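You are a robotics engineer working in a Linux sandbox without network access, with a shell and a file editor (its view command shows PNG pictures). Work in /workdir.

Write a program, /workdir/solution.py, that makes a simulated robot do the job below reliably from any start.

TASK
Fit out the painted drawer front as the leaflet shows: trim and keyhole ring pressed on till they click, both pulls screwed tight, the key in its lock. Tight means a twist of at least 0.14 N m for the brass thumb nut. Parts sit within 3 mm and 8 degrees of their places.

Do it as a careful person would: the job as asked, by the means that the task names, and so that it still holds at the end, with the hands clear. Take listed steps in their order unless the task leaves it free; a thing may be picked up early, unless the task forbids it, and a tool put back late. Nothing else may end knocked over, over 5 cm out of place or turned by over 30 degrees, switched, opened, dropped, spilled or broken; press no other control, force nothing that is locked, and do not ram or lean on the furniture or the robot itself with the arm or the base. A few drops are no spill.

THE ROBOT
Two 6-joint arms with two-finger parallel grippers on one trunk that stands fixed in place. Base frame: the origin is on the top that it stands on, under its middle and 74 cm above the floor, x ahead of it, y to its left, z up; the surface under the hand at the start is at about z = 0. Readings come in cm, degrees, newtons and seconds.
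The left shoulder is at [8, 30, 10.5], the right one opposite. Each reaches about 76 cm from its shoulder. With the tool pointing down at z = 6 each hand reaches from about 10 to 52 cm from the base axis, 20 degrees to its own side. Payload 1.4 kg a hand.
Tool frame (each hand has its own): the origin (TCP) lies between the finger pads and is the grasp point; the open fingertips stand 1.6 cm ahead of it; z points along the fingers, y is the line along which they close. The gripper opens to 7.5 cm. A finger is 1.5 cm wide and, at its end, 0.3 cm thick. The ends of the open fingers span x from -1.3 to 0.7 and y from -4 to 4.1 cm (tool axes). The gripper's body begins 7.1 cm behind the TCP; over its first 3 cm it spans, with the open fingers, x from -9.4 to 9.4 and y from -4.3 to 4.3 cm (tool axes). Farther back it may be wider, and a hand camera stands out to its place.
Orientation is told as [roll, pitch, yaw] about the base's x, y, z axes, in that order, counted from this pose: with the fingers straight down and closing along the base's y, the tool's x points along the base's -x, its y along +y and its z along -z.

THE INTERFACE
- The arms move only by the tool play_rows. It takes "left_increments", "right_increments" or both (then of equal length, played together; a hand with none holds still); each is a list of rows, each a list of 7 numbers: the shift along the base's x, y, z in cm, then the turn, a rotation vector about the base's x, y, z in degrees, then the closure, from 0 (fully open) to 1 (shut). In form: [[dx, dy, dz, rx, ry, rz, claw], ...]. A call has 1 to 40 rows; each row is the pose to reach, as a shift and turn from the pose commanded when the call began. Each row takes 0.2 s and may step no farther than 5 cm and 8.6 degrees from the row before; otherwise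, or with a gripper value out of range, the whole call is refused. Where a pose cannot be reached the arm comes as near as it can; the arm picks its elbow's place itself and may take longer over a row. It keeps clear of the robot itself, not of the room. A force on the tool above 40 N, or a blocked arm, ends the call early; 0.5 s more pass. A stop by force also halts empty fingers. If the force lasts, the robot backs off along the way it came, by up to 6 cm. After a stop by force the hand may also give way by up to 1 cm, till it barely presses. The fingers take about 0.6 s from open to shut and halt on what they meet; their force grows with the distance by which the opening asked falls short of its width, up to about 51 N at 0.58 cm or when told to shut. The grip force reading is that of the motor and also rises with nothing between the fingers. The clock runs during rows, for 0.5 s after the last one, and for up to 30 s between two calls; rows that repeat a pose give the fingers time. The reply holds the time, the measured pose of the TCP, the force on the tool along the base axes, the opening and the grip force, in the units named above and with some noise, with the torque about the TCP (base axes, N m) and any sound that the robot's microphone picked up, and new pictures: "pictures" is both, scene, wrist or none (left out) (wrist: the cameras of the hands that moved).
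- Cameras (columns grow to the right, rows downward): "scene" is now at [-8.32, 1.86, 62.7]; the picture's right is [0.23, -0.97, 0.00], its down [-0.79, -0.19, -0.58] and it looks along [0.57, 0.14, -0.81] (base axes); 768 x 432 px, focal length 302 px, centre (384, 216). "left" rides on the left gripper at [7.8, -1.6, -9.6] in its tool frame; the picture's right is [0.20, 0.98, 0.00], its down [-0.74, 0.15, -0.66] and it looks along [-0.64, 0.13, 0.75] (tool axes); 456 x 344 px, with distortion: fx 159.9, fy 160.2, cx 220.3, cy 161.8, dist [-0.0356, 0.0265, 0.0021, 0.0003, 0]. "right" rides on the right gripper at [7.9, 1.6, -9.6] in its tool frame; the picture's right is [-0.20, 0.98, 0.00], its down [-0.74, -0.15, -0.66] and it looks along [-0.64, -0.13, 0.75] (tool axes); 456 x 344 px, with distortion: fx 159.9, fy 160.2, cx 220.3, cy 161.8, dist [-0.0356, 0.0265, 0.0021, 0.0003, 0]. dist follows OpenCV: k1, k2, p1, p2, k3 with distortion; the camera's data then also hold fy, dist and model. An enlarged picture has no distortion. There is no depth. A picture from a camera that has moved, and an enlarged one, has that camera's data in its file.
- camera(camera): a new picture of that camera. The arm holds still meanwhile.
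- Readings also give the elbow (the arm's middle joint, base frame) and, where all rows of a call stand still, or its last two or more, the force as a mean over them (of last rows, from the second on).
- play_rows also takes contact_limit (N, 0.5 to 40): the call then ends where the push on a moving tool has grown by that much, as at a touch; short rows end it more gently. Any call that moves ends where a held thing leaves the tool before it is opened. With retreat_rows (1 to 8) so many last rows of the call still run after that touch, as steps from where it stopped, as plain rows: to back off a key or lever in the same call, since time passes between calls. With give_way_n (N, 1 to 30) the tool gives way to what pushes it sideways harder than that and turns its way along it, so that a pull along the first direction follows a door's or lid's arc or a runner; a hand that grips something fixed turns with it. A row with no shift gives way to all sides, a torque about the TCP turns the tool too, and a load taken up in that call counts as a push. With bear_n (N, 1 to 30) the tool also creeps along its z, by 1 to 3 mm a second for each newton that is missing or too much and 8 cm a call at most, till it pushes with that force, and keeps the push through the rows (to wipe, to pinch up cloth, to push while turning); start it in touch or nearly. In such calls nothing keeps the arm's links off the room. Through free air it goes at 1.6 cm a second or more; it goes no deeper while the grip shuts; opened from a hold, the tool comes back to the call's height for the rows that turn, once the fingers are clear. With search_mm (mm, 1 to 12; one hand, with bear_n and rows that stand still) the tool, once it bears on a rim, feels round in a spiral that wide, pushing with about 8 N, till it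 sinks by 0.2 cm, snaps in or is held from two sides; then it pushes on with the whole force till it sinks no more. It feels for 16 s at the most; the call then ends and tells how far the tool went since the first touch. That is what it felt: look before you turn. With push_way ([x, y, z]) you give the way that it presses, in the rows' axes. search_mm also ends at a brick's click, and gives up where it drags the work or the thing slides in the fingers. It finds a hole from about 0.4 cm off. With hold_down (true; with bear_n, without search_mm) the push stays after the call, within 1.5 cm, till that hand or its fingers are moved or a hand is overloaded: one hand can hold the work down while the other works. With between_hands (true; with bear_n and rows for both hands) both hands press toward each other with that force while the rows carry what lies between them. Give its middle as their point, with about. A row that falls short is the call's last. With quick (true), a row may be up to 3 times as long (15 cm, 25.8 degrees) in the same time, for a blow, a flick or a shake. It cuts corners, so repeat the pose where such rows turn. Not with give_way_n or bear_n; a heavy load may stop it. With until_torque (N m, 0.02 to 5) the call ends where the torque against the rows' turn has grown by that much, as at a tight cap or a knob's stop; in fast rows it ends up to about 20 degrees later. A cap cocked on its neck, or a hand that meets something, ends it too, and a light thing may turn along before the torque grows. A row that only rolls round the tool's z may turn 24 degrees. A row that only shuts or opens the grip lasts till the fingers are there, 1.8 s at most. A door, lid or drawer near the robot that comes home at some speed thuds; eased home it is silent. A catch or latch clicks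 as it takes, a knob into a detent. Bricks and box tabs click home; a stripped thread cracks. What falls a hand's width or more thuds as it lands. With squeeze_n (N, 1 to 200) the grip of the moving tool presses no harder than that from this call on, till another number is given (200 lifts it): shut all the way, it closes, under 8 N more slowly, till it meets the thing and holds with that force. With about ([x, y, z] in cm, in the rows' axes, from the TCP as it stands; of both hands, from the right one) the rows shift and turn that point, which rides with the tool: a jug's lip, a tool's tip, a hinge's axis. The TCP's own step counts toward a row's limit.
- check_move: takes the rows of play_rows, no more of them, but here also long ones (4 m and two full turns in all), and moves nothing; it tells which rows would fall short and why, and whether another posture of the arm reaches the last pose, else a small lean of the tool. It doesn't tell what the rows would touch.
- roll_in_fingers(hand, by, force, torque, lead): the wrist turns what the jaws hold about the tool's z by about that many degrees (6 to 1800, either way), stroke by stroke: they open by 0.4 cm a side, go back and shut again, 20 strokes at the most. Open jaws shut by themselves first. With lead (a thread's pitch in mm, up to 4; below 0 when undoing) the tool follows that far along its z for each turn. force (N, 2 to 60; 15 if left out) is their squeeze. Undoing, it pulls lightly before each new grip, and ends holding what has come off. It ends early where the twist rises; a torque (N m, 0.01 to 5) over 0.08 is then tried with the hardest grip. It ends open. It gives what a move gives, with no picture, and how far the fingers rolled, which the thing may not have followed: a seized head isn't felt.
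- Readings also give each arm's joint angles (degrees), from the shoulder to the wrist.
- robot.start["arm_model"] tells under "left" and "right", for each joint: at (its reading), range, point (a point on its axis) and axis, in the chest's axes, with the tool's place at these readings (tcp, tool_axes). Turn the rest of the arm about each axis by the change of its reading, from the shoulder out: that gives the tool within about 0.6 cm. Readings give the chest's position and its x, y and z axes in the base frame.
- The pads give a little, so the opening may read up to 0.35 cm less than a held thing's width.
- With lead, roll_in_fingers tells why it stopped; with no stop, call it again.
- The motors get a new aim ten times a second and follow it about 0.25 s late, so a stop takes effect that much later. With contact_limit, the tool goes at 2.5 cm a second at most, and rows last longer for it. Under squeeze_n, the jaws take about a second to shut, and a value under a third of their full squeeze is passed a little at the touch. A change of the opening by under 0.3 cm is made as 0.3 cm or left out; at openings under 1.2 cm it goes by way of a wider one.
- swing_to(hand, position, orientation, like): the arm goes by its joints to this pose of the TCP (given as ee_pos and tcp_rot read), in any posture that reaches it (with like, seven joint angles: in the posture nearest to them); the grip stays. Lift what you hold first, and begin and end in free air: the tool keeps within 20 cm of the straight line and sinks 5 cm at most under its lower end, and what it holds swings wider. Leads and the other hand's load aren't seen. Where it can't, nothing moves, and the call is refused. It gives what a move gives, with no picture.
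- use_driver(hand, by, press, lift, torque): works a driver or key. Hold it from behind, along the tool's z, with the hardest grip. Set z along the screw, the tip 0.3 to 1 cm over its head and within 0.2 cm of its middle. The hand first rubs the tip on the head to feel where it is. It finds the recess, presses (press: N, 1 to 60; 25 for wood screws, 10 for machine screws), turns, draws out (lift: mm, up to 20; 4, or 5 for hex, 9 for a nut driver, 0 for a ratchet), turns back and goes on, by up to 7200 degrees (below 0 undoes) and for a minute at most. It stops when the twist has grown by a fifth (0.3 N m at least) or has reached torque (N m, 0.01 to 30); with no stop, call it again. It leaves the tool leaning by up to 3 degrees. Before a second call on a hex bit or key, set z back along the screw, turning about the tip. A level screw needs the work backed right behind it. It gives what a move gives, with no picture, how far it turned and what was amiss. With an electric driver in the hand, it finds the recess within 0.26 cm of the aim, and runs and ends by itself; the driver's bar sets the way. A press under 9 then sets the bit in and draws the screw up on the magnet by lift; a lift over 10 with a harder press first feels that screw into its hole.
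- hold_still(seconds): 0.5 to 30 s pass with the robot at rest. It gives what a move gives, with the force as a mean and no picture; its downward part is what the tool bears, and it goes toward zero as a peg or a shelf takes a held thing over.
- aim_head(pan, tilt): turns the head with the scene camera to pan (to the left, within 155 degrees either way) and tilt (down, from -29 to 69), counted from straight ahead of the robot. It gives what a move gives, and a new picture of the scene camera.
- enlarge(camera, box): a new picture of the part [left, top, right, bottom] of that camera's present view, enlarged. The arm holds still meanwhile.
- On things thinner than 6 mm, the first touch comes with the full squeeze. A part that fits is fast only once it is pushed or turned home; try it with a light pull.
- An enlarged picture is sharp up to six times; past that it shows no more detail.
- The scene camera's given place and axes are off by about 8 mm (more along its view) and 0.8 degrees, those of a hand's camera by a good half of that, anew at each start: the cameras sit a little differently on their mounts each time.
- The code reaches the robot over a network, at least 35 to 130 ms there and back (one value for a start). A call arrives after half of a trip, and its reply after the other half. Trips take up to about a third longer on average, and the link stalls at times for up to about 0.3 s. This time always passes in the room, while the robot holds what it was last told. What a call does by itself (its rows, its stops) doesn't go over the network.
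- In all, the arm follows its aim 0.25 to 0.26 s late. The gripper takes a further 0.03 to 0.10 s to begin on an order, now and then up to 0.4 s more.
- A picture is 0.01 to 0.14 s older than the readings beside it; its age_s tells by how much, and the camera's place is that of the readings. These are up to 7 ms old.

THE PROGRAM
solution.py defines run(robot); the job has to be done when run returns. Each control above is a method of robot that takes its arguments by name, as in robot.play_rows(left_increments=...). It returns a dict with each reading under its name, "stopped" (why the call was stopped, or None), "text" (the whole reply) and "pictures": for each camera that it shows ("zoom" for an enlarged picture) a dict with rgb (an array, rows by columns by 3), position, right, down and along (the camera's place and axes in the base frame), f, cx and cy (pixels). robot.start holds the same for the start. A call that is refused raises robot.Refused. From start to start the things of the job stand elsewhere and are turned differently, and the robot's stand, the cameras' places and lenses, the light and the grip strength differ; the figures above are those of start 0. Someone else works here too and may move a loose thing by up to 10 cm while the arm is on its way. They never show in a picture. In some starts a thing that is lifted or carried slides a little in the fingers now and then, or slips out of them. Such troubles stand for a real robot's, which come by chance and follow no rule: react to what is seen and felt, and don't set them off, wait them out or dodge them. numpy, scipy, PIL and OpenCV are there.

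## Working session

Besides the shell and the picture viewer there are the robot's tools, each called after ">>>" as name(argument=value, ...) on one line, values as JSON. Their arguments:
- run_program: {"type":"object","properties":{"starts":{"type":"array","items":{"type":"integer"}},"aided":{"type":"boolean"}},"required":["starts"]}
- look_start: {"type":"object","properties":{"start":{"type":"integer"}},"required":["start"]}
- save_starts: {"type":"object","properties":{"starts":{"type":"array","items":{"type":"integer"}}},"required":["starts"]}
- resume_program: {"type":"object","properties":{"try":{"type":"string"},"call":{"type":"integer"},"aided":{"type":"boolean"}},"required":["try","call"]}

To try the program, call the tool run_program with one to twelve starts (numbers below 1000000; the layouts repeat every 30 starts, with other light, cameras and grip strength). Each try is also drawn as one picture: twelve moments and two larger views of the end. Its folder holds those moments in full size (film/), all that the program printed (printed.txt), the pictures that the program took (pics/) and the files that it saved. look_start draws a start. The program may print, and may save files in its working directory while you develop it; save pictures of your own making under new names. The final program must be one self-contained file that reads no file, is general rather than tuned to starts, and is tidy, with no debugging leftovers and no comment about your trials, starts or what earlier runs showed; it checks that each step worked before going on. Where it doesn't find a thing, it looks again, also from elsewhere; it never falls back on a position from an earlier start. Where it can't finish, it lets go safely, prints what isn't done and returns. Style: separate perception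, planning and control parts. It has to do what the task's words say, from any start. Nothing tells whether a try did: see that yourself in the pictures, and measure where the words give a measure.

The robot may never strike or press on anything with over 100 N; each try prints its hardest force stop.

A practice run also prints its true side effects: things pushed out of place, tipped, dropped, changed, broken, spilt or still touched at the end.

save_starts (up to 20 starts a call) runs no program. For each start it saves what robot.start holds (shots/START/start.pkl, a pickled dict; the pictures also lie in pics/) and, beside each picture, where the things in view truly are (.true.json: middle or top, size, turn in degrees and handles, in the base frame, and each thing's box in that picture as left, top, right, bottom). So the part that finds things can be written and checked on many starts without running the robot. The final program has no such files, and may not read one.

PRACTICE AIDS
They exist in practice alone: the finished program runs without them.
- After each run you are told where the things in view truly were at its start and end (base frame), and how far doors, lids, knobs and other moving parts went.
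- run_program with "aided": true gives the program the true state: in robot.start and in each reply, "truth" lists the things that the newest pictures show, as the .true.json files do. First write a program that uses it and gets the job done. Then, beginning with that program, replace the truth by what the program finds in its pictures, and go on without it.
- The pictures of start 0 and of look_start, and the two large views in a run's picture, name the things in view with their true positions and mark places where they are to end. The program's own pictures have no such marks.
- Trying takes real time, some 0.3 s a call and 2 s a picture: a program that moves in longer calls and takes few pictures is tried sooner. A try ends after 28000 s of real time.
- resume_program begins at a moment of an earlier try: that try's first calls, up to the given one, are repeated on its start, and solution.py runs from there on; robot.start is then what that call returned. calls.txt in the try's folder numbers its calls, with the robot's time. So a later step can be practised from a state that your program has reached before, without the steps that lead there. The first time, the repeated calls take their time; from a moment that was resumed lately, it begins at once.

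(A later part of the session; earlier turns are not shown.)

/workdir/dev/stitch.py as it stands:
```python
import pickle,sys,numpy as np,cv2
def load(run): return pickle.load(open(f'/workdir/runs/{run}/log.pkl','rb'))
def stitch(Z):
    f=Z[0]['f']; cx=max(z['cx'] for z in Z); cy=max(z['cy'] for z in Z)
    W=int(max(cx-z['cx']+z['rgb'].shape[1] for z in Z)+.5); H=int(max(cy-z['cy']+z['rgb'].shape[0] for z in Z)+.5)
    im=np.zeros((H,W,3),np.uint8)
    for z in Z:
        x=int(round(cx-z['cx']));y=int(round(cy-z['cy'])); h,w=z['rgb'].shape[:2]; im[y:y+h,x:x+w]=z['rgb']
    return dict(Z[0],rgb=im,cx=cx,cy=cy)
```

```bash
cd /workdir; cat src/p35_finding.py src/p50_kinematics.py src/p55_errors.py
```

```text
# ======================================================================================
# Perception: finding the kit and its loose parts
# ======================================================================================

# The tones of the parts' materials, how widely they scatter, and the materials that have them.
LOOKS = [((0.28, 1.0, 2.35), (0.07, 0.22, 0.17), ("brass", "brass_face", "bore", "gold", "orange")),
         ((0.29, 0.41, 2.05), (0.06, 0.1, 0.17), ("walnut", "walnut_side")),
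         ((-0.7, -0.18, 2.3), (0.2, 0.2, 0.18), ("teal", "teal_side")),
         ((0.08, 0.18, 2.36), (0.04, 0.09, 0.1), ("key", "key_face"))]
LOOK_OF = np.array([next((i for i, look in enumerate(LOOKS) if name in look[2]), -1) for name in MATERIALS])
GROUND_SCATTER = np.array([0.035, 0.08, 0.13], np.float32)
SEARCHED = rectangle(30, 55, (5, 0))


def within(points, outline):
    return np.all((points[..., :2] > outline.min(axis=0)) & (points[..., :2] < outline.max(axis=0)), axis=-1)


def find_kit(view):
    """The fit of the kit to a view given in the base frame, by way of the board's paint."""
    cell, half = 0.5, 140
    places = np.dstack([*(np.indices((2 * half, 2 * half)) - half) * cell + [[[30]], [[0]]],
                        np.full((2 * half, 2 * half), -TABLE_LEVEL)])
    pixels = view.project(places)
    warmth = tones(view.sample(pixels))[..., :2].sum(axis=2)
    painted = (warmth > np.median(warmth) + 0.7) & view.inside(pixels)
    guesses = []
    for yaw in range(-45, 46, 3):
        stencil = np.zeros((121, 121), np.float32)
        corners = apply(flat_pose(0, 0, 0, yaw), at_height(BOARD_OUTLINE, 0))[:, 1::-1] / cell + 60
        cv2.fillPoly(stencil, [np.round(corners).astype(np.int32)], 1)
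        stencil = 2 * stencil - cv2.dilate(stencil, np.ones((9, 9)))
        cover = cv2.filter2D(painted.astype(np.float32), -1, stencil, borderType=cv2.BORDER_CONSTANT)
        guesses.append((cover.max(), flat_pose(*places.reshape(-1, 3)[cover.argmax()], yaw)))
    guess = max(guesses, key=lambda guess: guess[0])[1]
    return fit_shape([view], KIT, guess, spread(np.array([1.5, 1.5, 0.8]), np.array([0.8, 0.8, 2])), 9, enough=0.8, tries=12)


def smooth_field(places, values, scatter):
    """A polynomial function of place through most of the values."""
    x, y = ((places[:, :2] - places[:, :2].mean(axis=0)) / (places[:, :2].std(axis=0) + 2)).T.astype(np.float32)
    terms = np.stack([np.ones_like(x), x, y, x * x, x * y, y * y, x ** 3, x ** 4], axis=1)
    middle, some = np.median(values, axis=0), slice(None, None, len(x) // 2000 + 1)
    factors = np.zeros((8, 3))
    for width in (8, 5, 3, 2, 1.5, 1.5):
        misses = (values[some] - middle - terms[some] @ factors) / (scatter * width)
        weighted = terms[some] / (1 + (misses ** 2).sum(axis=1, keepdims=True)) ** 2
        factors = np.linalg.solve(weighted.T @ terms[some] + 2 * np.eye(8), weighted.T @ (values[some] - middle))
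    return middle + terms @ factors.astype(np.float32)


class Finder:
    """Finds the parts that a view shows besides the known scenery and the bodies of the robot."""

    def __init__(self, view, scenery, relief, robot):
        self.view, self.scenery, self.relief, self.robot = view, [(scenery, np.eye(4))], relief, robot
        self.coarse = coarse = view.halved() if view.focal > 250 else view
        drawing = Drawing(coarse, self.scenery + robot)
        materials, self.levels = drawing.material_map(), drawing.level_map()
        self.places = coarse.on_level(np.dstack(np.indices(materials.shape)[::-1]) + 0.5, self.levels[..., None])
        tone = tones(coarse.smooth)
        sheet = materials == MATERIALS.index("sheet")
        if sheet.sum() > 200:
            tone += tones(COLOURS["sheet"]) - np.median(tone[sheet], axis=0)
        self.table = materials == MATERIALS.index("table")
        self.strangeness = np.full(materials.shape, np.nan, np.float32)
        for name in (*GROUNDS, "ply_edge", "block_side", "paint_side"):
            shown = materials == MATERIALS.index(name)
            usual = shown & within(self.places, rectangle(24, 49, (3, 0)))
            if usual.sum() > 30:
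                field = smooth_field(self.places[usual], tone[usual], GROUND_SCATTER)
                expected = np.tile(np.median(field, axis=0), (shown.sum(), 1))
                expected[usual[shown]] = field
                self.strangeness[shown] = np.linalg.norm((tone[shown] - expected) / GROUND_SCATTER, axis=1)
        self.odds = np.array([np.minimum(self.strangeness, 4.0) - np.linalg.norm((tone - np.float32(mean)) / np.float32(scatter), axis=2)
                              for mean, scatter, _ in LOOKS])
        self.odds = np.clip(np.nan_to_num(self.odds) / 1.5, -1, 1)
        borders = cv2.morphologyEx(materials, cv2.MORPH_GRADIENT, np.ones((3, 3))) > 0
        self.odds[:, borders] *= 0.45
        self.open = within(self.places, SEARCHED) & ~self.paper()

    def on_grid(self, mask):
        pixels = self.coarse.project(Relief.places())
        return (self.coarse.sample(pixels, mask.astype(np.uint8)) > 0) & self.coarse.inside(pixels)

    def paper(self):
        """The pixels of the leaflet, whose drawings aren't parts, and of other large foreign things."""
        foreign = self.on_grid(self.table & (self.strangeness > 2.2) & (self.odds[:3].max(axis=0) < 0)).astype(np.uint8)
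        foreign = cv2.morphologyEx(foreign, cv2.MORPH_OPEN, Relief.brush(0.3))
        blocked = Relief()
        blocked.heights = cv2.erode(cv2.dilate(foreign, np.ones((41, 81))), np.ones((47, 87)))
        return self.table & (blocked.height(self.places) > 0)

    def clutter(self):
        """A relief of the foreign things: low ones, but rising behind the sheet as the leaflet does."""
        foreign = self.on_grid(self.table & (self.strangeness > 2.5)).astype(np.uint8)
        foreign = cv2.morphologyEx(foreign, cv2.MORPH_OPEN, Relief.brush(0.9))
        foreign = cv2.morphologyEx(foreign, cv2.MORPH_CLOSE, np.ones((31, 31)))
        behind = Relief.places()[..., 0] - SHEET_OUTLINE[:, 0].max() - 4
        relief = Relief()
        relief.heights += (foreign * (3 + np.clip(1.6 * behind, 0, 20))).astype(np.float32)
        return relief

    def stencils(self, kind, pose):
        """The corner of a window round the part, and for each look the pixels in it that would have it."""
        low, high = self.coarse.window(apply(pose, kind.shape.corners), 1)
        looks = LOOK_OF[Drawing(self.coarse.cropped(low, high), [(kind.shape, pose)]).material_map()]
        return low, [(look, (looks == look).astype(np.float32)) for look in np.unique(looks) if look >= 0]

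    def support(self, kind, pose, reach):
        """The best shift of the part within the reach, the pixels that then speak for it, and its area."""
        low, stencils = self.stencils(kind, pose)
        if not stencils:
            return np.zeros(2), 0, 1
        first = np.maximum(low - reach, 0)
        last = low + stencils[0][1].shape[::-1] + reach
        window = np.s_[first[1]:last[1], first[0]:last[0]]
        odds = self.odds[(slice(None), *window)]
        higher = self.levels[window] > apply(pose, kind.shape.points)[:, 2].min() + 0.5
        least = np.where(higher, -0.15, -1).astype(np.float32)
        shared = odds[[look for look, _ in stencils]].max(axis=0)
        votes = sum(cv2.matchTemplate(np.maximum((odds[look] + shared) / 2, least), stencil, cv2.TM_CCORR)
                    for look, stencil in stencils)
        _, most, _, corner = cv2.minMaxLoc(votes)
        return first + corner - low, most, sum(stencil.sum() for _, stencil in stencils)

    def guesses(self, kind, rows, columns):
        """The likeliest poses of a kind of part on a blob of pixels."""
        pixels, level = np.c_[columns, rows] + 0.5, self.levels[rows, columns].min()
        places = self.coarse.on_level(pixels, level + 0.7)
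        middle, centre = places.mean(axis=0), (kind.shape.low + kind.shape.high) / 2
        along = np.linalg.eigh(np.cov(places[:, :2].T))[1][:, 1]
        reach = (np.ptp(pixels, axis=0) / 2).astype(int) + 3
        found, step = [], 30 if kind.shape.radius < 2 else 15
        for tilt in kind.rests:
            for yaw in np.arange(0, 360 / (kind.symmetry if tilt % 180 == 0 else 1), step):
                axes = rotation((np.degrees(np.arctan2(along[1], along[0])) + yaw) * Z_AXIS) @ rotation(tilt * Y_AXIS)
                height = level - ((kind.shape.points - centre) @ axes[2]).min()
                pose = make_pose(axes, self.coarse.on_level(pixels.mean(axis=0), height) - axes @ centre)
                shift, votes, area = self.support(kind, pose, reach)
                if area > 6 * len(pixels):
                    break
                target = self.coarse.on_level(pixels.mean(axis=0) + shift, height)
                found.append((votes / self.coarse.scale(middle) ** 2, votes / area, make_pose(axes, target - axes @ centre)))
        return sorted(found, key=lambda guess: -guess[0])[:4]

    def fitted(self, kind, pose, expected=False):
        """The part of this kind that fits best near the pose. If it isn't expected there, its colours must fit too."""
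        width = 0.7 * self.view.scale(pose[:3, 3])
        view = self.view.cropped(*self.view.window(apply(pose, kind.shape.corners), width + 12))
        tilt = 8 if tilt_of(pose) > 5 else 3
        fit = fit_shape([view], kind.shape, pose, spread(np.array([0.5, 0.5, 0.15]), np.array([tilt, tilt, 10])),
                        width, self.scenery, self.robot, SURE_QUALITY if expected else 0, 5)
        _, votes, area = self.support(kind, fit.pose, 0)
        quality = fit.match * (1 if expected else min(1, max(votes, 0) / area / 0.6))
        return Part(kind, fit.pose, quality, max(votes, 1) * (fit.match / self.coarse.scale(pose[:3, 3])) ** 2)

    def refitted(self, part):
        """The part as this picture shows it, if it still lies about where it was believed to."""
        poses = turns_of(part.pose, 8)[:4 if part.kind is KEY else 1]
        return max((self.fitted(part.kind, pose, True) for pose in poses), key=lambda fit: fit.quality)

    def explain(self, kinds, rows, columns):
        """The parts that could make a blob, the likeliest first."""
        guesses = [(*guess, kind) for kind in kinds for guess in self.guesses(kind, rows, columns) if guess[1] > 0.15]
        most = max((guess[0] for guess in guesses), default=0)
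        parts = [self.fitted(kind, landing) for area, _, pose, kind in guesses if area > 0.7 * most
                 for landing in self.relief.landings(kind.shape, pose, pose[:3, 3] - self.view.pose[:3, 3])]
        parts = [part for part in parts if part.quality > LEAST_QUALITY and self.view.shows(part.outline())]
        return sorted(parts, key=lambda part: -part.evidence)

    def strike_out(self, part, blobs):
        drawn = Drawing(self.coarse, [(part.kind.shape, part.pose)]).ids > 0
        about = cv2.dilate(drawn.astype(np.uint8), np.ones((5, 5))) > 0
        self.odds[:, drawn], self.strangeness[about], blobs[about] = 0, 0, 0

    def search(self, kinds, expected=()):
        """For each thing in view that may be one of these kinds of part, the ways to explain it."""
        looks = np.unique([LOOK_OF[MATERIALS.index(piece.material)] for kind in kinds for piece in kind.shape.pieces])
        blobs = ((self.odds[looks].max(axis=0) > 0.5) & self.open).astype(np.uint8)
        blobs = cv2.morphologyEx(cv2.morphologyEx(blobs, cv2.MORPH_CLOSE, np.ones((3, 3))), cv2.MORPH_OPEN, np.ones((3, 3)))
        refits = [self.refitted(part) for part in expected]
        things = [[part] for part in refits if part.quality > SURE_QUALITY]
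        for thing in things:
            self.strike_out(thing[0], blobs)
        for _ in range(60):
            count, labels, sizes, middles = cv2.connectedComponentsWithStats(blobs)
            areas = [size / self.coarse.scale(self.places[int(row), int(column)]) ** 2
                     for size, (column, row) in zip(sizes[1:, cv2.CC_STAT_AREA], middles[1:])]
            if count < 2 or max(areas) < 1.0:
                break
            rows, columns = np.nonzero(labels == 1 + np.argmax(areas))
            parts = self.explain(kinds, rows, columns)
            if parts:
                things.append(parts)
                self.strike_out(parts[0], blobs)
            if not parts or blobs[rows, columns].all():
                blobs[rows, columns] = 0
        for part in refits:
            same = [thing for thing in things if np.linalg.norm(thing[0].middle() - part.middle()) < 1.5]
            if not same:
                things.append([part])
            elif LEAST_QUALITY < part.quality <= SURE_QUALITY:
                same[0][:] = sorted([*same[0], part], key=lambda other: -other.evidence)
        return things


# ======================================================================================
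# Planning: the arms' kinematics
# ======================================================================================

JOINTS = [0, 1, 3, 4, 5, 6]
JOINT_MARGIN = np.array([5, 5, 8, 3, 5, 4])
PARKED = np.array([-45.0, -10, 95, 70, 90, 0])
LIMB_RADIUS = 4.5


def signed_angle(axis, source, target):
    """The turn about the axis that takes the source direction nearest to the target; rows broadcast."""
    sine = (np.cross(source, target) * axis).sum(axis=-1)
    cosine = (source * target).sum(axis=-1) - (source * axis).sum(axis=-1) * (target * axis).sum(axis=-1)
    return np.degrees(np.arctan2(sine, cosine))


def turned(vectors, axis, angle):
    """The vectors turned about the axis; rows broadcast."""
    angle = np.radians(np.asarray(angle))[..., None]
    along = axis * (vectors * axis).sum(axis=-1, keepdims=True)
    return along + (vectors - along) * np.cos(angle) + np.cross(axis, vectors) * np.sin(angle)


class Linkage:
    """One arm's six joints in the kit frame: a swivel, three parallel hinges, a wrist yaw and a roll."""

    def __init__(self, model, chest):
        self.rest = np.array(model["at"])[JOINTS]
        self.limits = np.array(model["range"])[JOINTS]
        self.points = apply(chest, np.array(model["point"])[JOINTS])
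        self.axes = np.array([unit(axis) for axis in np.array(model["axis"])[JOINTS]]) @ chest[:3, :3].T
        self.tool = chest @ make_pose(Rotation.from_matrix(np.transpose(model["tool_axes"])).as_matrix(), model["tcp"])
        self.wrist = self.points[4] + self.axes[4] * ((self.points[5] - self.points[4]) @ self.axes[4])

    def chain(self, angles):
        """The tool's pose, and a point on and the direction of each joint's axis."""
        link, points, axes = np.eye(4), [], []
        for point, axis, change in zip(self.points, self.axes, angles - self.rest):
            points.append(apply(link, point))
            axes.append(link[:3, :3] @ axis)
            turn = rotation(axis * change)
            link = link @ make_pose(turn, point - turn @ point)
        return link @ self.tool, np.array(points), np.array(axes)

    def pose(self, angles):
        return self.chain(angles)[0]

    def solve(self, poses):
        """The elbow-up joint angles for each pose; not a number where the arm is too short."""
        change = np.asarray(poses) @ inverse(self.tool)
        swivel, hinge, yaw, roll = self.axes[[0, 1, 4, 5]]
        foot, shoulder, elbow, cuff = self.points[:4]
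        wrist = change[..., :3, :3] @ self.wrist + change[..., :3, 3] - foot
        first = signed_angle(swivel, np.cross(hinge, Z_AXIS), wrist)
        wrist, roll_now, yaw_now = (turned(v, swivel, -first) for v in (wrist, change[..., :3, :3] @ roll,
                                                                        change[..., :3, :3] @ yaw))
        pitch = signed_angle(hinge, np.cross(hinge, roll), np.cross(hinge, roll_now))
        span = wrist + foot - turned(self.wrist - cuff, hinge, pitch) - shoulder
        upper, lower = elbow - shoulder, cuff - elbow
        lengths = np.linalg.norm([upper, lower], axis=1)
        cosine = ((span ** 2).sum(axis=-1) - lengths @ lengths) / (2 * lengths.prod())
        third = np.degrees(np.arccos(np.where(np.abs(cosine) < 1, cosine, np.nan))) - signed_angle(hinge, upper, lower)
        second = signed_angle(hinge, upper + turned(lower, hinge, third), span)
        yaw_axis = turned(yaw, hinge, pitch)
        fifth = signed_angle(yaw_axis, turned(roll, hinge, pitch), roll_now)
        sixth = signed_angle(roll_now, yaw_axis, yaw_now)
        angles = self.rest + np.stack([first, second, third, pitch - second - third, fifth, sixth], axis=-1)
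        middle = self.limits.mean(axis=1)
        return (angles - middle + 180) % 360 - 180 + middle

    def slack(self, angles):
        """How many degrees the angles keep from the nearest limit; below zero where they can't be taken."""
        room = np.minimum(angles - self.limits[:, 0], self.limits[:, 1] - angles) - JOINT_MARGIN
        return np.nan_to_num(room, nan=-180).min(axis=-1)

    def limbs(self, angles):
        """The arm from its foot to its camera, as a list of (start, end, radius)."""
        tool, points, _ = self.chain(angles)
        nodes = [points[0] - 7 * Z_AXIS, points[0] + 7 * Z_AXIS, *points[2:4], *apply(tool, [(-4.4, 0, -11), (6, 0, -9.5)])]
        return [(start, end, LIMB_RADIUS) for start, end in zip(nodes, nodes[1:])]

    def upper_arms(self, angles):
        """The shoulder and the elbow at each set of angles."""
        foot, shoulder, elbow = self.points[:3]
        change = angles - self.rest
        elbow = shoulder + turned(elbow - shoulder, self.axes[1], change[..., 1])
        return [foot + turned(point - foot, self.axes[0], change[..., 0]) for point in (shoulder, elbow)]


class ArmErrors:
    """A Kalman filter for where the tool truly is, given what the motors read.

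    Its state holds the arm's footing (shift and turn), and each joint's offset, sag under its load, and play.
    """
    PLAY = np.array([0.25, 0.2, 0.2, 0.3, 0.4, 0.5])
    PLAY_TRAVEL = 25.0
    USUAL_LOADS = np.array([1, 90, 45, 10, 8, 8])
    JITTER = np.diag([0.02] * 3 + [0.06] * 3) ** 2

    def __init__(self, linkage, angles):
        self.linkage, self.angles = linkage, angles
        self.state = np.zeros(24)
        self.covariance = np.diag(np.r_[1.0, 1.0, 0.5, 0.4, 0.4, 1.0, [1.5] * 6, [1.2] * 6, self.PLAY] ** 2)

    def loads(self, angles):
        tool, points, axes = self.linkage.chain(angles)
        masses = [(2, 1.5, points[2]), (3, 1.0, points[3]), (6, 0.8, apply(tool, (-3.5, 0, -10)))]
        torques = sum(mass * (np.arange(6) < joints) * (np.cross(place - points, -Z_AXIS) * axes).sum(axis=1)
                      for joints, mass, place in masses)
        return torques / self.USUAL_LOADS

    def footing(self):
        foot = make_pose(position=self.linkage.points[0])
        return nudged(foot, self.state[:6]) @ inverse(foot)

    def slips(self, angles):
        """By how much the joints truly stand off these readings."""
        offsets, sags, play = self.state[6:].reshape(3, 6)
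        return offsets + sags * self.loads(angles) + play

    def true_pose(self, angles):
        return self.footing() @ self.linkage.pose(angles + self.slips(angles))

    def correction(self, angles):
        """The motion that takes the pose read at these angles to the true one."""
        return self.true_pose(angles) @ inverse(self.linkage.pose(angles))

    def angles_for(self, poses):
        """Roughly the angles to be read when the tool truly has each of the poses."""
        return self.linkage.solve(inverse(self.footing()) @ poses) - self.slips(self.angles)

    def reading_for(self, pose):
        """The pose to be read when the tool truly has this one."""
        reading = pose
        for _ in range(3):
            angles = self.linkage.solve(reading)
            reading = inverse(self.correction(self.angles if np.isnan(angles).any() else angles)) @ pose
        return reading

    def follow(self, angles):
        """The play of the joints is the less known the farther they have moved."""
        kept = np.r_[np.ones(18), np.full(6, np.exp(-np.linalg.norm(angles - self.angles) / self.PLAY_TRAVEL))]
        self.angles, self.state = angles, self.state * kept
        self.covariance = self.covariance * np.outer(kept, kept) + np.diag((1 - kept ** 2) * np.tile(self.PLAY, 4) ** 2)

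    def slopes(self):
        tool, points, axes = self.linkage.chain(self.angles)
        joints = np.vstack([np.radians(np.cross(axes, tool[:3, 3] - points)).T, axes.T])
        return np.hstack([carried_to(tool[:3, 3] - points[0]), joints, joints * self.loads(self.angles), joints])

    def doubt(self):
        """The covariance of the tool's pose."""
        slopes = self.slopes()
        return slopes @ self.covariance @ slopes.T + self.JITTER

    def learn(self, step, covariance):
        """Takes in a sighting that has moved the believed pose by the step and narrowed its doubt to the covariance."""
        doubt = self.doubt()
        gain = self.covariance @ self.slopes().T @ np.linalg.inv(doubt)
        self.state = self.state + gain @ step
        self.covariance = self.covariance - gain @ (doubt - covariance) @ gain.T
```

```bash
cd /workdir; cat src/p60_planning.py src/p70_arm.py
```

```text
# ======================================================================================
# Planning: clearance, routes and grasps
# ======================================================================================

def finger_samples():
    """Points on the faces of the finger on the +y side, with the jaws shut."""
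    sections = np.array([FINGER_TIP, FINGER_WAIST, FINGER_ROOT])
    sections[0, :, 2] = FINGERTIP
    sections = np.vstack([np.linspace(sections[0], sections[1], 8), np.linspace(sections[1], sections[2], 4)[1:]])
    return np.vstack([np.linspace(section[:2], section[2:], 5).reshape(-1, 3) for section in sections])


def housing_samples():
    """Points on the gripper's carriages, its motors and its camera."""
    def grid(*ranges):
        return np.array(list(itertools.product(*(np.linspace(*r) for r in ranges))))
    motors = np.vstack([at_height(circle(3.2, (-4.4, 0), 8), z) for z in (-11, -15, -19)])
    return np.vstack([grid((-8, 0.7, 5), (-5.5, 5.5, 7), (-7, -7, 1)), grid((2, 9.4, 5), (-3, 3, 4), (-11, -8.2, 2)), motors])


FINGER_SAMPLES, HOUSING_SAMPLES = finger_samples(), housing_samples()
PAD = np.array([-0.05, 0, FINGERTIP - 0.4])
TAKING_PLAY, LEAVING_PLAY = 1.4, 0.8


def both_fingers(gap):
    finger = FINGER_SAMPLES + [0, gap / 2, 0]
    return np.vstack([finger, finger * [1, -1, 1]])


def tool_axes(yaw, lean=0.0):
    """The fingers turned about z from straight down, and leaning about the line along which they close."""
    return rotation(yaw * Z_AXIS) @ rotation(lean * Y_AXIS) @ FINGERS_DOWN


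def distance_to_segment(points, start, end):
    run = end - start
    share = np.clip(((points - start) * run).sum(axis=-1) / (run * run).sum(axis=-1), 0, 1)
    return np.linalg.norm(points - start - share[..., None] * run, axis=-1)


def shortfall(room, wanted, scale):
    return np.clip((wanted - room) / scale, 0, 1)


class Workspace:
    """Where one arm can hold its gripper, given the rest of the robot and the things on the table.

    The rest of the robot is a list of limbs (start, end, radius).
    """
    HOVER = 3.0

    def __init__(self, errors, others, relief, clutter):
        self.errors, self.linkage, self.others = errors, errors.linkage, others
        self.relief, self.clutter = relief, clutter

    def room_to_robot(self, poses, angles):
        points = carry_points(poses, np.vstack([HOUSING_SAMPLES[::2], both_fingers(4)[::40]]))
        shoulders, elbows = (joint[..., None, :] for joint in self.linkage.upper_arms(angles))
        limbs = [(shoulders, elbows, LIMB_RADIUS), self.linkage.limbs(self.linkage.rest)[0], *self.others]
        return np.min([distance_to_segment(points, start, end).min(axis=-1) - radius for start, end, radius in limbs], axis=0)

    def costs(self, poses, gap):
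        """How ill each pose suits the tool with that opening; infinite where it can't be taken."""
        costs = np.full(len(poses), np.inf)
        upright = np.flatnonzero((np.abs(poses[:, 2, 1]) < 0.26) & (poses[:, 2, 2] < -0.55))
        angles = self.errors.angles_for(poses[upright])
        above = self.errors.angles_for(make_pose(position=self.HOVER * Z_AXIS) @ poses[upright])
        slack = np.minimum(self.linkage.slack(angles), self.linkage.slack(above) + 2)
        reachable = np.flatnonzero(slack > 0)
        for some in np.array_split(reachable, len(reachable) // 500 + 1):
            costs[upright[some]] = self.prices(poses[upright[some]], angles[some], gap) + shortfall(slack[some], 6, 6)
        return costs

    def prices(self, poses, angles, gap):
        fingers, housing = carry_points(poses, both_fingers(gap)), carry_points(poses, HOUSING_SAMPLES)
        finger_room, housing_room = self.relief.clearance(fingers), self.relief.clearance(housing, 1.05)
        robot_room = self.room_to_robot(poses, angles)
        lean = np.degrees(np.arccos(np.clip(-poses[:, 2, 2], -1, 1)))
        prices = (15 * shortfall(finger_room, 0.1, 0.1) + 30 * shortfall(finger_room, 0, 0.6)
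                  + 3 * shortfall(self.relief.clearance(fingers, 0.15), 0.1, 0.1)
                  + shortfall(self.relief.clearance(fingers, 0.45), 0.1, 0.3)
                  + 10 * shortfall(housing_room, 1.2, 0.8) + 10 * shortfall(robot_room, 2.5, 2)
                  + 8 * shortfall(self.clutter.clearance(housing, 1.05), 1.5, 3)
                  + (lean / 20) ** 2 + 20 * np.abs(poses[:, 2, 1]) + 0.3 * (angles[:, 5] / 100) ** 2)
        return np.where((housing_room > 0) & (robot_room > 0), prices, np.inf)

    def vantage(self, places, aim, yaws):
        """The cost and the pose of the best way to have one of the places at the point `aim` of the tool's frame."""
        axes = [tool_axes(yaw, lean) for yaw in yaws for lean in range(-40, 41, 10)]
        poses = np.array([make_pose(turn, place - turn @ aim) for place in places for turn in axes])
        costs = self.costs(poses, OPEN_GAP) + np.repeat(0.1 * np.arange(len(places)), len(axes))
        return costs.min(), poses[costs.argmin()]

    def stroke(self, tool, centre):
        """The tool's poses, 6 degrees apart, along the longest clockwise turn it can make about an upright axis."""
        poses = np.array([flat_pose(*centre, -turn) @ shifted(tool, -centre) for turn in range(0, 720, 6)])
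        angles = self.errors.angles_for(poses)
        free = (self.linkage.slack(angles) > 0) & (self.room_to_robot(poses, angles) > 2)
        return max(np.split(poses, np.flatnonzero(~free)), key=len)[1:]

    def lifted(self, angles, level):
        """The angles with the tool raised to the level, leaning outward as far as its reach demands."""
        pose = self.errors.true_pose(angles)
        if pose[2, 3] >= level:
            return angles
        hinge = self.linkage.chain(angles)[2][1]
        poses = np.array([nudged(pose, np.r_[0, 0, level - pose[2, 3], -lean * hinge]) for lean in range(0, 45, 3)])
        options = self.errors.angles_for(poses)
        slack = self.linkage.slack(options)
        if slack.max() < -2:
            return angles - [0, 1.2 * (level - pose[2, 3]), 0, 0, 0, 0]
        return options[np.argmax(np.minimum(slack, 0))]

    def route(self, start, goal, load):
        """Sets of angles that lead up, across and down to the goal; the load is points that ride with the tool."""
        options = []
        for level in (-2, 2, 4, 6, 8, 10, 13, 16, 20):
            nodes = [self.lifted(start, level), self.lifted(goal, level)]
            poses = np.array([self.errors.true_pose(angles) for angles in np.linspace(*nodes, 24)])
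            points = carry_points(poses, np.vstack([HOUSING_SAMPLES, load]))
            rooms = self.clutter.clearance(points, 1.05)
            wanted = min(1.5, rooms[0], rooms[-1])
            options.append((max(0, 1.5 - self.relief.clearance(points, 1.5).min()) + 0.3 * (wanted - min(wanted, rooms.min())), nodes))
            if options[-1][0] == 0:
                break
        return min(options, key=lambda option: option[0])[1] + [goal]


@dataclass
class Move:
    """One carry: a hand takes a part that lies at the source, with the grasp, and brings it to the goal."""
    side: str
    source: np.ndarray
    grasp: np.ndarray    # the tool's pose in the part's frame
    width: float
    goal: np.ndarray
    seat: np.ndarray     # None where the goal is only a stop for a new grasp
    cost: float

    def tool(self):
        return self.source @ self.grasp


def grasps_of(kind):
    """The tool's poses in the part's frame, the part's width between the fingers in each, and what each costs."""
    leans = np.arange(-172.5, 181, 7.5) if len(kind.rests) > 1 else np.arange(-45, 46, 7.5)
    grasps = []
    for point, yaws, width, cost in kind.pinches:
        for yaw, lean in itertools.product(yaws, leans):
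            axes = tool_axes(yaw, lean)
            pose = make_pose(axes, point - axes @ PAD)
            if abs(lean) <= 45:
                pose = raised(pose, max(0, kind.floor - apply(pose, FINGER_SAMPLES)[:, 2].min()))
            grasps += [(pose, width, cost), (pose @ flat_pose(0, 0, -0.36), width, cost + 5)]
    return map(np.array, zip(*grasps))


class MovePlanner:
    """Plans how a part gets to a seat: in one carry or, where no grasp suits both ends, by way of stops."""
    STOP_COST, DIRECT_ENOUGH = 7.0, 9.0

    def __init__(self, kind, seats, spaces):
        self.kind, self.spaces = kind, spaces
        self.grasps, self.widths, self.grasp_costs = grasps_of(kind)
        self.seats = [seat for seat in seats for _ in range(kind.symmetry)]
        self.goals = np.vstack([turns_of(seat, kind.symmetry) for seat in seats])
        self.seating = self.table(make_pose(position=kind.drop * Z_AXIS) @ self.goals, LEAVING_PLAY)
        if kind.fixing == "screw":
            self.seating += np.where(self.grasps[:, 2, 2] < -0.999, 0, np.inf)

    def table(self, poses, play):
        """The cost for each arm of holding the part in each of the poses with each grasp."""
        costs = np.empty((len(self.spaces), len(poses), len(self.grasps)))
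        for width in np.unique(self.widths):
            some = self.widths == width
            tools = (poses[:, None] @ self.grasps[some]).reshape(-1, 4, 4)
            for table, space in zip(costs, self.spaces.values()):
                table[:, some] = space.costs(tools, width + play).reshape(len(poses), -1)
        return costs

    def taking(self, pose):
        return self.table(turns_of(pose, self.kind.spins), TAKING_PLAY) + self.grasp_costs

    def spots(self):
        """Free places in easy reach of the one arm, of the other and of both."""
        spaces = list(self.spaces.values())
        spots = spaces[0].relief.flat_spots(min(self.kind.shape.radius, 6) + 1.8)
        spots = spots[spaces[0].clutter.height(spots, 6.0) == TABLE_LEVEL] if len(spots) else spots
        reaches = np.array([np.linalg.norm(spots[:, :2] - space.linkage.points[0, :2], axis=1) for space in spaces])
        chosen = []
        for misfit in (*np.abs(reaches - 33), *[reaches.max(axis=0) + np.maximum(36 - reaches.min(axis=0), 0)] * 2):
            apart = [spot for spot in spots[np.argsort(misfit)] if all(np.linalg.norm(spot - other) > 7 for other in chosen)]
            chosen += apart[:1]
        return chosen

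    def lying(self, spot, yaw, tilt):
        axes, shape = rotation(yaw * Z_AXIS) @ rotation(tilt * Y_AXIS), self.kind.shape
        middle = axes @ (shape.low + shape.high) / 2
        return make_pose(axes, spot - [middle[0], middle[1], (shape.points @ axes[2]).min() - 0.1])

    def ways_to_stop(self):
        """Poses in which the part may come to rest, each with the poses in which to let it go."""
        kind, yaws = self.kind, range(0, 360, 30)
        for spot, tilt in itertools.product(self.spots(), kind.stops):
            if tilt == 0 and kind.spins > 1:
                tilts = np.arange(-kind.rights, kind.rights + 1, 7.5)
                yield self.lying(spot, 0, 0), np.array([self.lying(spot, *turn) for turn in itertools.product(yaws, tilts)])
            else:
                for pose in (self.lying(spot, yaw, tilt) for yaw in yaws):
                    yield pose, pose[None]

    def stopping(self):
        """Poses in which to let go on the way, and for each arm and grasp the cost of that and of all that follows."""
        stops = list(self.ways_to_stop())
        if not stops:
            return self.goals[:0], self.seating[:, :0]
        taking = np.array([self.taking(rest).min(axis=1) for rest, _ in stops])
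        releases = np.vstack([poses for _, poses in stops])
        stop_of = np.repeat(np.arange(len(stops)), [len(poses) for _, poses in stops])
        leaving = self.table(releases, LEAVING_PLAY) + self.STOP_COST + (np.arccos(releases[:, 2, 2]) % (np.pi / 2))[:, None]
        onward = self.seating.min(axis=1)
        for _ in range(3):
            costs = leaving + (taking + onward).min(axis=(1, 2))[stop_of, None]
            onward = np.minimum(onward, costs.min(axis=1))
        return releases, costs

    def best(self, pose, hands):
        """The first carry of the best way from this pose; `hands` tells by side where the tools are now."""
        sources = turns_of(pose, self.kind.spins)
        taking = self.taking(pose)
        for costs, side in zip(taking, self.spaces):
            changes = sources[:, None] @ self.grasps - hands[side]
            costs += 0.25 * np.linalg.norm(changes[..., :3, :3], axis=(2, 3)) + 0.02 * np.linalg.norm(changes[..., :3, 3], axis=2)
        changes = self.goals - pose
        swing = np.linalg.norm(changes[:, :3, 1], axis=1) * max(self.kind.shape.radius - 5, 0)
        goals, leaving = self.goals, self.seating + (0.5 * swing + 0.03 * np.linalg.norm(changes[:, :3, 3], axis=1))[:, None]
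        if (taking.min(axis=1) + leaving.min(axis=1)).min() > self.DIRECT_ENOUGH:
            goals, leaving = np.vstack([goals, self.stopping[0]]), np.hstack([leaving, self.stopping[1]])
        totals = taking.min(axis=1) + leaving.min(axis=1)
        arm, grasp = np.unravel_index(totals.argmin(), totals.shape)
        goal = leaving[arm, :, grasp].argmin()
        return Move(list(self.spaces)[arm], sources[taking[arm, :, grasp].argmin()], self.grasps[grasp], self.widths[grasp],
                    goals[goal], self.seats[goal] if goal < len(self.seats) else None, totals.min())


# ======================================================================================
# Control: one arm with its gripper and camera
# ======================================================================================

class Link:
    """The robot's controls; keeps the latest readings."""

    def __init__(self, robot):
        self.robot, self.start, self.readings = robot, robot.start, robot.start
        self.base = np.eye(4)

    def call(self, control, **arguments):
        reply = getattr(self.robot, control)(**arguments)
        if "left_ee_pos" in reply:
            self.readings = reply
        return reply

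    def picture(self, camera, box):
        return self.call("enlarge", camera=camera, box=[int(round(value)) for value in box])["pictures"]["zoom"]


def camera_pose(picture):
    axes = np.transpose([picture["right"], picture["down"], picture["along"]])
    return make_pose(Rotation.from_matrix(axes).as_matrix(), picture["position"])


def view_of(picture, pose):
    return View(picture["rgb"], picture["f"], (picture["cx"], picture["cy"]), pose)


def box_round(pixels, size, least_width):
    """The box, shaped like the picture and inside it, that holds the pixels."""
    low, high = np.clip(pixels.min(axis=0), 0, size), np.clip(pixels.max(axis=0), 0, size)
    extent = size * min(1.0, max(least_width / size[0], *((high - low) / size)))
    corner = np.clip((low + high - extent) / 2, 0, size - extent)
    return np.r_[corner, corner + extent]


class Arm:
    ROW_SHIFT, ROW_TURN, ROW_JOINTS = 3.0, 7.0, 5.0

    def __init__(self, link, side):
        self.link, self.side = link, side
        chest = make_pose(np.transpose(link.start["chest axes"]), link.start["chest position"])
        self.linkage = Linkage(link.start["arm_model"][side], link.base @ chest)
        self.errors = ArmErrors(self.linkage, self.angles())
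        picture = link.start["pictures"][side]
        self.lens = view_of(picture, np.eye(4))
        self.mount = inverse(self.reading()) @ link.base @ camera_pose(picture)
        self.closure = max(0.0, 1 - self.gap() / OPEN_GAP)

    def read(self, name):
        return self.link.readings[f"{self.side}_{name}"]

    def angles(self):
        return np.array(self.read("joint angles"))[JOINTS]

    def gap(self):
        return self.read("finger_gap")

    def force(self):
        return self.link.base[:3, :3] @ self.read("contact_force")

    def reading(self):
        axes = Rotation.from_euler("xyz", self.read("tcp_rot"), degrees=True).as_matrix() @ FINGERS_DOWN
        return self.link.base @ make_pose(axes, self.read("ee_pos"))

    def pose(self):
        """Where the tool is believed to be."""
        return self.errors.correction(self.angles()) @ self.reading()

    def call(self, control, **arguments):
        reply = self.link.call(control, **arguments)
        self.errors.follow(self.angles())
        return reply

    def play(self, steps, **options):
        """Plays steps, given in the kit's axes, as rows."""
        to_base = self.link.base[:3, :3]
        rows = [[*map(float, step[:3] @ to_base), *map(float, step[3:] @ to_base), float(self.closure)] for step in steps]
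        return self.call("play_rows", **{f"{self.side}_increments": rows}, **options)

    def shift(self, step, pace=1.0, **options):
        """Moves along a straight line by the step."""
        share = max(np.linalg.norm(step[:3]) / self.ROW_SHIFT, np.linalg.norm(step[3:]) / self.ROW_TURN) / pace
        count = int(np.clip(np.ceil(share), 1, 40))
        return self.play([step * (row + 1) / count for row in range(count)], **options)

    def glide(self, pose, pace=1.0, **options):
        return self.shift(step_between(self.reading(), self.errors.reading_for(pose)), pace, **options)

    def swing(self, waypoints):
        """Moves by the joints through the given sets of angles."""
        path = [self.angles()]
        for angles in waypoints:
            count = max(1, int(np.ceil(np.abs(angles - path[-1]).max() / self.ROW_JOINTS)))
            while True:
                leg = np.linspace(path[-1], angles, count + 1)
                poses = [self.linkage.pose(node) for node in leg]
                steps = np.array([step_between(a, b) for a, b in zip(poses, poses[1:])])
                if np.all(np.linalg.norm(steps.reshape(-1, 2, 3), axis=2) <= [self.ROW_SHIFT, self.ROW_TURN]):
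                    break
                count += 1
            path += list(leg[1:])
        poses = [self.linkage.pose(node) for node in path]
        for first in range(0, len(poses) - 1, 40):
            reply = self.play([step_between(poses[first], pose) for pose in poses[first + 1:first + 41]])
            if reply["stopped"]:
                return False
        return True

    def set_gap(self, gap, **options):
        self.closure = float(np.clip(1 - gap / OPEN_GAP, 0, 1))
        return self.play([np.zeros(6)] * 2, **options)

    def view(self, points=None, least_width=76):
        """A picture of all that the camera sees, or an enlarged one of some points."""
        camera, size = self.pose() @ self.mount, self.lens.size
        box = np.r_[0, 0, size] if points is None else box_round(self.lens.project(apply(inverse(camera), points)),
                                                                size, least_width)
        return view_of(self.link.picture(self.side, box), camera)

    def locate(self, views, scenery, in_hand=()):
        """Corrects the believed pose, and the views' poses, by fitting the fixed things to the views."""
        believed, doubt = self.pose(), self.errors.doubt()
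        carry = carried_to(-believed[:3, 3])
        nearby = [(shape, believed @ pose) for shape, pose in [*in_hand, (gripper_shape(self.gap()), np.eye(4))]]
        width = 2.5 * max(view.focal for view in views) * (np.sqrt(np.trace(doubt[:3, :3])) / 18 + 0.002)
        reaches = [reach for reach in (40, 28, 20, 14, 9, 6) if reach < width] + [4, 3, 2]
        fit = fit_shape(views, scenery, np.eye(4), carry @ doubt @ carry.T, reaches, in_front=nearby)
        back = np.linalg.inv(carry)
        self.errors.learn(step_between(believed, inverse(fit.pose) @ believed), back @ fit.covariance @ back.T)
        for view in views:
            view.pose = inverse(fit.pose) @ view.pose
        return fit

    def calibrate(self, scenery):
        """Finds where the camera sits by fitting the fingers to a picture of them."""
        tool, fingers = self.pose(), Shape(finger_pieces(self.gap()))
        view = self.view(apply(tool, fingers.points[fingers.points[:, 2] > -2] * 1.4))
        view.pose = self.mount
        doubt = spread(np.array([0.5, 0.5, 0.8]), 0.4, self.mount[:3, :3], self.mount[:3, 3])
        fits = [fit_shape([view], fingers, make_pose(position=self.mount[:3, :3] @ guess), doubt, [30, 20, 12, 8, 5, 3, 2],
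                          behind=[(scenery, inverse(tool))], prior=np.eye(4))
                for guess in np.vstack([np.zeros(3), 0.7 * np.eye(3), -0.7 * np.eye(3)])]
        best = max(fits, key=lambda fit: fit.match)
        self.mount = inverse(best.pose) @ self.mount
        return best
```

```bash
cd /workdir; cat dev/plan_test.py dev/base.py dev/build.py dev/tools.py dev/hd.py; wc -l dev/exp*.py
```

```text
import sys; sys.path.insert(0,'/workdir/dev')
from hd import *
NAMES={'long moulding':LONG_MOULDING,'short moulding':SHORT_MOULDING,'corner rosette':ROSETTE,'left carved leaf':LEAVES[0],'right carved leaf':LEAVES[1],'brass back plate':PLATE,'brass bail pull':BAIL,'brass thumb nut':NUT,'drawer key':KEY}
def nominal():
    P=[Part(LONG_MOULDING,flat_pose(x,0,-2)) for x in (14.6,19.4)]
    for s in (1,-1):
        P+=[Part(SHORT_MOULDING,flat_pose(10.8,s*29,-2,90)),Part(ROSETTE,flat_pose(19.3,s*25,-2)),Part(ROSETTE,flat_pose(20.1,s*31.5,-2)),Part(LEAVES[s<0],flat_pose(8.15,s*38.5,-2)),
            Part(PLATE,flat_pose(-7.2,s*34.5,-1.2)),Part(BAIL,flat_pose(1.05,s*33.5,-1.55)),Part(NUT,flat_pose(15.3,s*33.5,-2)),Part(NUT,flat_pose(15.3,s*39,-2))]
    return P+[Part(RING,flat_pose(20.2,38.45,-2)),Part(KEY,KEY_IN_HOLDER)]
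def lay(kind,x,y,z,yaw,tilt):
    ax=rotation(yaw*Z_AXIS)@rotation(tilt*Y_AXIS); return make_pose(ax,(x,y,z-(kind.shape.points@ax[2]).min()))
def spaces_for(kx,ky,bench,without):
    st=pickle.load(open('/workdir/shots/0/start.pkl','rb')); base=make_pose(position=(-kx,-ky,-3.4)); chest=make_pose(position=st['chest position'])
    E={s:ArmErrors(Linkage(st['arm_model'][s],base@chest),PARKED) for s in ('left','right')}
    pole=(apply(base,(0,0,0)),apply(base,(-3,0,60)),3.)
    return {s:Workspace(E[s],[pole]+E[o].linkage.limbs(PARKED),bench.relief(without),bench.clutter) for s,o in (('left','right'),('right','left'))}
def lean(T): return np.degrees(np.arccos(-T[2,2].clip(-1,1)))
def whole(kx,ky,edit=None,only=None):
    b=Bench(); b.parts=nominal()
    if edit: edit(b)
    out=[]
    for kind in LEAFLET_ORDER:
        for part in b.loose(kind):
            if only and kind not in only: part.seat=part.pose=b.free_seats(kind)[0]; continue
            line=f'{kind.name[:6]}'
            for n in range(5):
                t=time.time(); sp=spaces_for(kx,ky,b,[part]); pl=MovePlanner(kind,b.free_seats(kind),sp); m=pl.best(part.pose,{s:x.linkage.pose(PARKED) for s,x in sp.items()})
                line+=f' {m.side[0]}{m.cost:.0f}({lean(m.tool()):.0f}>{lean(m.goal@m.grasp):.0f})'
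                if not np.isfinite(m.cost): line+=' FAIL'; break
                if m.seat is not None: break
                line+=f'@{m.goal[:3,3].round(0).astype(int).tolist()}t{tilt_of(m.goal):.0f} {time.time()-t:.1f}s'
                part.pose=m.goal if tilt_of(m.goal)>80 or kind.spins==1 else flat_pose(*m.goal[:2,3],apply(m.goal,kind.shape.points)[:,2].min()-.1)
            part.seat=part.pose=m.seat if m.seat is not None else b.free_seats(kind)[0]; out.append(line)
    print(kx,ky,' | '.join(out))
if __name__=='__main__':
    for kx,ky in ((29.2,2),(29.2,22),(29.2,-18),(24.2,12),(29.2,12)): whole(kx,ky)
import numpy as np, pickle, time
from scipy.spatial.transform import Rotation as Rot
R_DOWN = np.diag([-1.0, 1.0, -1.0])
def rv(v): return Rot.from_rotvec(np.radians(v)).as_matrix()
def logR(R): return np.degrees(Rot.from_matrix(R).as_rotvec())
def rpy(a): return Rot.from_euler('xyz', a, degrees=True).as_matrix() @ R_DOWN
def T(R=np.eye(3), p=(0,0,0)):
    M=np.eye(4); M[:3,:3]=R; M[:3,3]=p; return M
def inv(M): return T(M[:3,:3].T, -M[:3,:3].T@M[:3,3])
J=[0,1,3,4,5,6]
class Kin:
    def __init__(s, start, side):
        m=start['arm_model'][side]
        s.q0=np.array(m['at'])[J]; s.lim=np.array(m['range'])[J]
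        c=np.array(start['chest position'])
        s.pt=np.array(m['point'])[J]+c; s.ax=np.array(m['axis'])[J]; s.ax/=np.linalg.norm(s.ax,axis=1)[:,None]
        s.T0=T(Rot.from_matrix(np.array(m['tool_axes']).T).as_matrix(), np.array(m['tcp'])+c)
    def fk(s,q,jac=False):
        M=np.eye(4); A=[];P=[]
        for i in range(6):
            A.append(M[:3,:3]@s.ax[i]); P.append(M[:3,:3]@s.pt[i]+M[:3,3])
            R=rv(s.ax[i]*(q[i]-s.q0[i])); M=M@T(R,s.pt[i]-R@s.pt[i])
        M=M@s.T0
        if not jac: return M
        A=np.array(A);P=np.array(P)
        return M, np.vstack([np.radians(np.cross(A,M[:3,3]-P)).T, A.T]),A,P
    def ik(s,G,q=None):
        q=np.array([0,25,76,79,90,0.]) if q is None else np.array(q,float)
        for it in range(100):
            M,Jc,_,_=s.fk(q,True)
            e=np.r_[G[:3,3]-M[:3,3], logR(G[:3,:3]@M[:3,:3].T)]
            if np.abs(e).max()<1e-3: return q,True
            d=np.linalg.solve(Jc.T@Jc+1e-3*np.eye(6),Jc.T@e)
            d*=min(1,15/np.abs(d).max())
            q=np.clip(q+d,s.lim[:,0],s.lim[:,1])
        return q,False
class Rec:
    def __init__(s,robot): s.r=robot; s.log=[('start',{},robot.start)]; s.last=robot.start; s.start=robot.start
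    def __getattr__(s,n):
        f=getattr(s.r,n)
        def g(**k):
            t=time.time(); o=f(**k); o['_wall']=time.time()-t; s.log.append((n,k,o))
            if 'left_ee_pos' in o: s.last=o
            return o
        return g
    def save(s): pickle.dump(s.log,open('log.pkl','wb'))
class Hand:
    def __init__(s,rob,side):
        s.rob=rob; s.side=side; s.kin=Kin(rob.start,side); s.claw=0.0
    def pose(s): r=s.rob.last; return T(rpy(r[s.side+'_tcp_rot']), r[s.side+'_ee_pos'])
    def q(s): return np.array(s.rob.last[s.side+'_joint angles'])[J]
    def rows(s,rows,**k): return s.rob.play_rows(**{s.side+'_increments':[list(map(float,r)) for r in rows]},**k)
    def go(s,G,step=3.0,astep=7.0,**k):
        M=s.pose(); dp=G[:3,3]-M[:3,3]; dr=logR(G[:3,:3]@M[:3,:3].T)
        n=int(max(1,np.ceil(np.linalg.norm(dp)/step),np.ceil(np.linalg.norm(dr)/astep)))
        return s.rows([np.r_[dp*i/n,dr*i/n,s.claw] for i in range(1,n+1)],**k)
    def err(s,G):
        M=s.pose(); return np.r_[M[:3,3]-G[:3,3],logR(M[:3,:3]@G[:3,:3].T)]
def proj(p,X):
    d=np.array(X)-p['position']; z=d@p['along']
    return np.stack([p['cx']+p['f']*(d@p['right'])/z, p['cy']+p['f']*(d@p['down'])/z],-1)
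def camT(p): return T(Rot.from_matrix(np.array([p['right'],p['down'],p['along']]).T).as_matrix(),p['position'])
def goq(h,q1):
    q0=h.q(); q1=np.array(q1,float)
    n=max(1,int(np.ceil(np.abs(q1-q0).max()/3.5)))
    for a in range(0,n,20):
        Ma=h.kin.fk(q0+(q1-q0)*a/n); rows=[]
        for i in range(a+1,min(n,a+20)+1):
            G=h.kin.fk(q0+(q1-q0)*i/n); rows.append(np.r_[G[:3,3]-Ma[:3,3],logR(G[:3,:3]@Ma[:3,:3].T),h.claw])
        r=h.rows(rows)
    return r
import glob,sys,types
def source(upto='p99'):
    return ''.join(open(f).read() for f in sorted(glob.glob('/workdir/src/p*.py')) if f.split('/')[-1][:3]<=upto)
def load(upto='p99'):
    import os
    path=f'/tmp/sol_{os.getpid()}.py'; open(path,'w').write(source(upto))
    m=types.ModuleType('sol'); m.__file__=path; sys.modules['sol']=m
    exec(compile(source(upto),path,'exec'),m.__dict__); return m
if __name__=='__main__': open('/workdir/solution.py','w').write(source())
import sys,pickle,glob,time
sys.path.insert(0,'/workdir/dev')
import build; S=build.load()
from sol import *
from mont import mont
from stitch import stitch
np.set_printoptions(precision=3,suppress=True,linewidth=170)
def rundir(run,start='*'): return glob.glob(f'/workdir/runs/{int(run):03d}_start{start}')[0]
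def load(run,start='*'): return pickle.load(open(rundir(run,start)+'/log.pkl','rb'))
def cam_pose(p): return make_pose(Rotation.from_matrix(np.array([p['right'],p['down'],p['along']]).T).as_matrix(),p['position'])
def mkview(p,pose=None):
    rgb=p['rgb']; c=(p['cx'],p['cy'])
    if 'dist' in p:
        K=np.array([[p['f'],0,p['cx']-.5],[0,p['fy'],p['cy']-.5],[0,0,1]]); K2=K.copy(); K2[1,1]=p['f']
        m=cv2.initUndistortRectifyMap(K,np.array(p['dist']),None,K2,rgb.shape[1::-1],cv2.CV_32FC1); rgb=cv2.remap(rgb,*m,cv2.INTER_CUBIC)
    return View(rgb,p['f'],c,cam_pose(p) if pose is None else pose)
def overlay(view,bodies,which=None,scale=2,edges=None):
    im=cv2.resize(view.rgb,None,fx=scale,fy=scale,interpolation=cv2.INTER_CUBIC)
    d=Drawing(view,bodies)
    for b in (range(len(bodies)) if which is None else which):
        e=d.edges(b,2.0)
        if e is None: continue
        e.search(2.5)
        for u,t,o in zip(e.pixels,e.trust()/e.weights,e.offsets):
            c=(0,255,0) if t>.3 and abs(o)<1.2 else (255,0,255)
            x,y=(u*scale).astype(int); im[y,x]=c
    return im
def ortho(v,x0,x1,y0,y1,z,res,grid=1.0):
    xs=x1-(np.arange(int((x1-x0)/res))+.5)*res; ys=y1-(np.arange(int((y1-y0)/res))+.5)*res
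    Y,X=np.meshgrid(ys,xs); u=v.project(np.stack([X,Y,np.full_like(X,z)],-1))-.5
    im=cv2.remap(v.rgb,u[...,0].astype('f4'),u[...,1].astype('f4'),cv2.INTER_CUBIC)
    if grid:
        for x in range(int(np.ceil(x0)),int(np.floor(x1))+1):
            r=int((x1-x)/res); cv2.putText(im,str(x),(0,r),0,.4,(255,255,255))
            for y in range(int(np.ceil(y0)),int(np.floor(y1))+1):
                c=int((y1-y)/res); cv2.drawMarker(im,(c,r),(0,255,255),cv2.MARKER_CROSS,4)
        for y in range(int(np.ceil(y0)),int(np.floor(y1))+1): cv2.putText(im,str(y),(int((y1-y)/res),12),0,.4,(255,255,255))
    return im
def save(im,name='o'): cv2.imwrite(f'/workdir/pics/{name}.png',im[...,::-1])
def loadW(run,start='*'):
    W=pickle.load(open(rundir(run,start)+'/W.pkl','rb'))
    for w in W: w['views']=[View(*v) for v in w['views']]
    return W
KINDS={k.name:k for k in vars(S).values() if isinstance(k,Kind)}; KINDS.update({k.name:k for k in LEAVES})
def dots(v,bodies,which,col=(0,255,0),sp=4.):
    im=v.rgb.copy(); d=Drawing(v,bodies)
    for b in which:
        e=d.edges(b,sp)
        if e is not None:
            for u in e.pixels.astype(int): im[u[1],u[0]]=col
    return im
"""offline head data of run 16"""
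from tools import *
import json

def truth_of(s):
    th={}
    for f in glob.glob(f'/workdir/shots/{s}/pics/*.true.json'):
        j=json.load(open(f)); j=j['things'] if isinstance(j,dict) else j
        for t in j: th[(t['name'],tuple(t['centre']))]=t
    th=list(th.values()); k=np.mean([t['centre'] for t in th if 'plate' in t['name']],0)+[7.2,0,0]; k[2]=3.4
    return k,th
def mosaic16(s):
    L=load(16,s); p=[o for n,k,o in L if n=='aim_head'][1]['pictures']['scene']
    Z=[o['pictures']['zoom'] for n,k,o in L if k.get('camera')=='scene']
    f=3*p['f']; c=3*np.array([p['cx'],p['cy']]); im=cv2.resize(p['rgb'],None,fx=3,fy=3,interpolation=cv2.INTER_CUBIC); lo=[];hi=[]
    for z in sorted(Z,key=lambda z:z['f']):
        k=f/z['f']; o=c-k*np.array([z['cx'],z['cy']]); M=np.array([[k,0,o[0]+.5*k-.5],[0,k,o[1]+.5*k-.5]])
        w=cv2.warpAffine(z['rgb'],M,im.shape[1::-1],flags=cv2.INTER_CUBIC,borderMode=cv2.BORDER_REPLICATE); m=cv2.warpAffine(np.ones(z['rgb'].shape[:2],'u1'),M,im.shape[1::-1],flags=cv2.INTER_NEAREST)>0
        im[m]=w[m]; lo.append(o); hi.append(o+k*np.array([768,432]))
    lo=np.maximum(np.min(lo,0),0).astype(int); hi=np.max(hi,0).astype(int)
    o=[o for n,k,o in L if n=='aim_head'][1]
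    return View(im[lo[1]:hi[1],lo[0]:hi[0]].copy(),f,c-lo,cam_pose(p)),L,o
  23 dev/exp.py
  85 dev/exp2.py
 108 total
```

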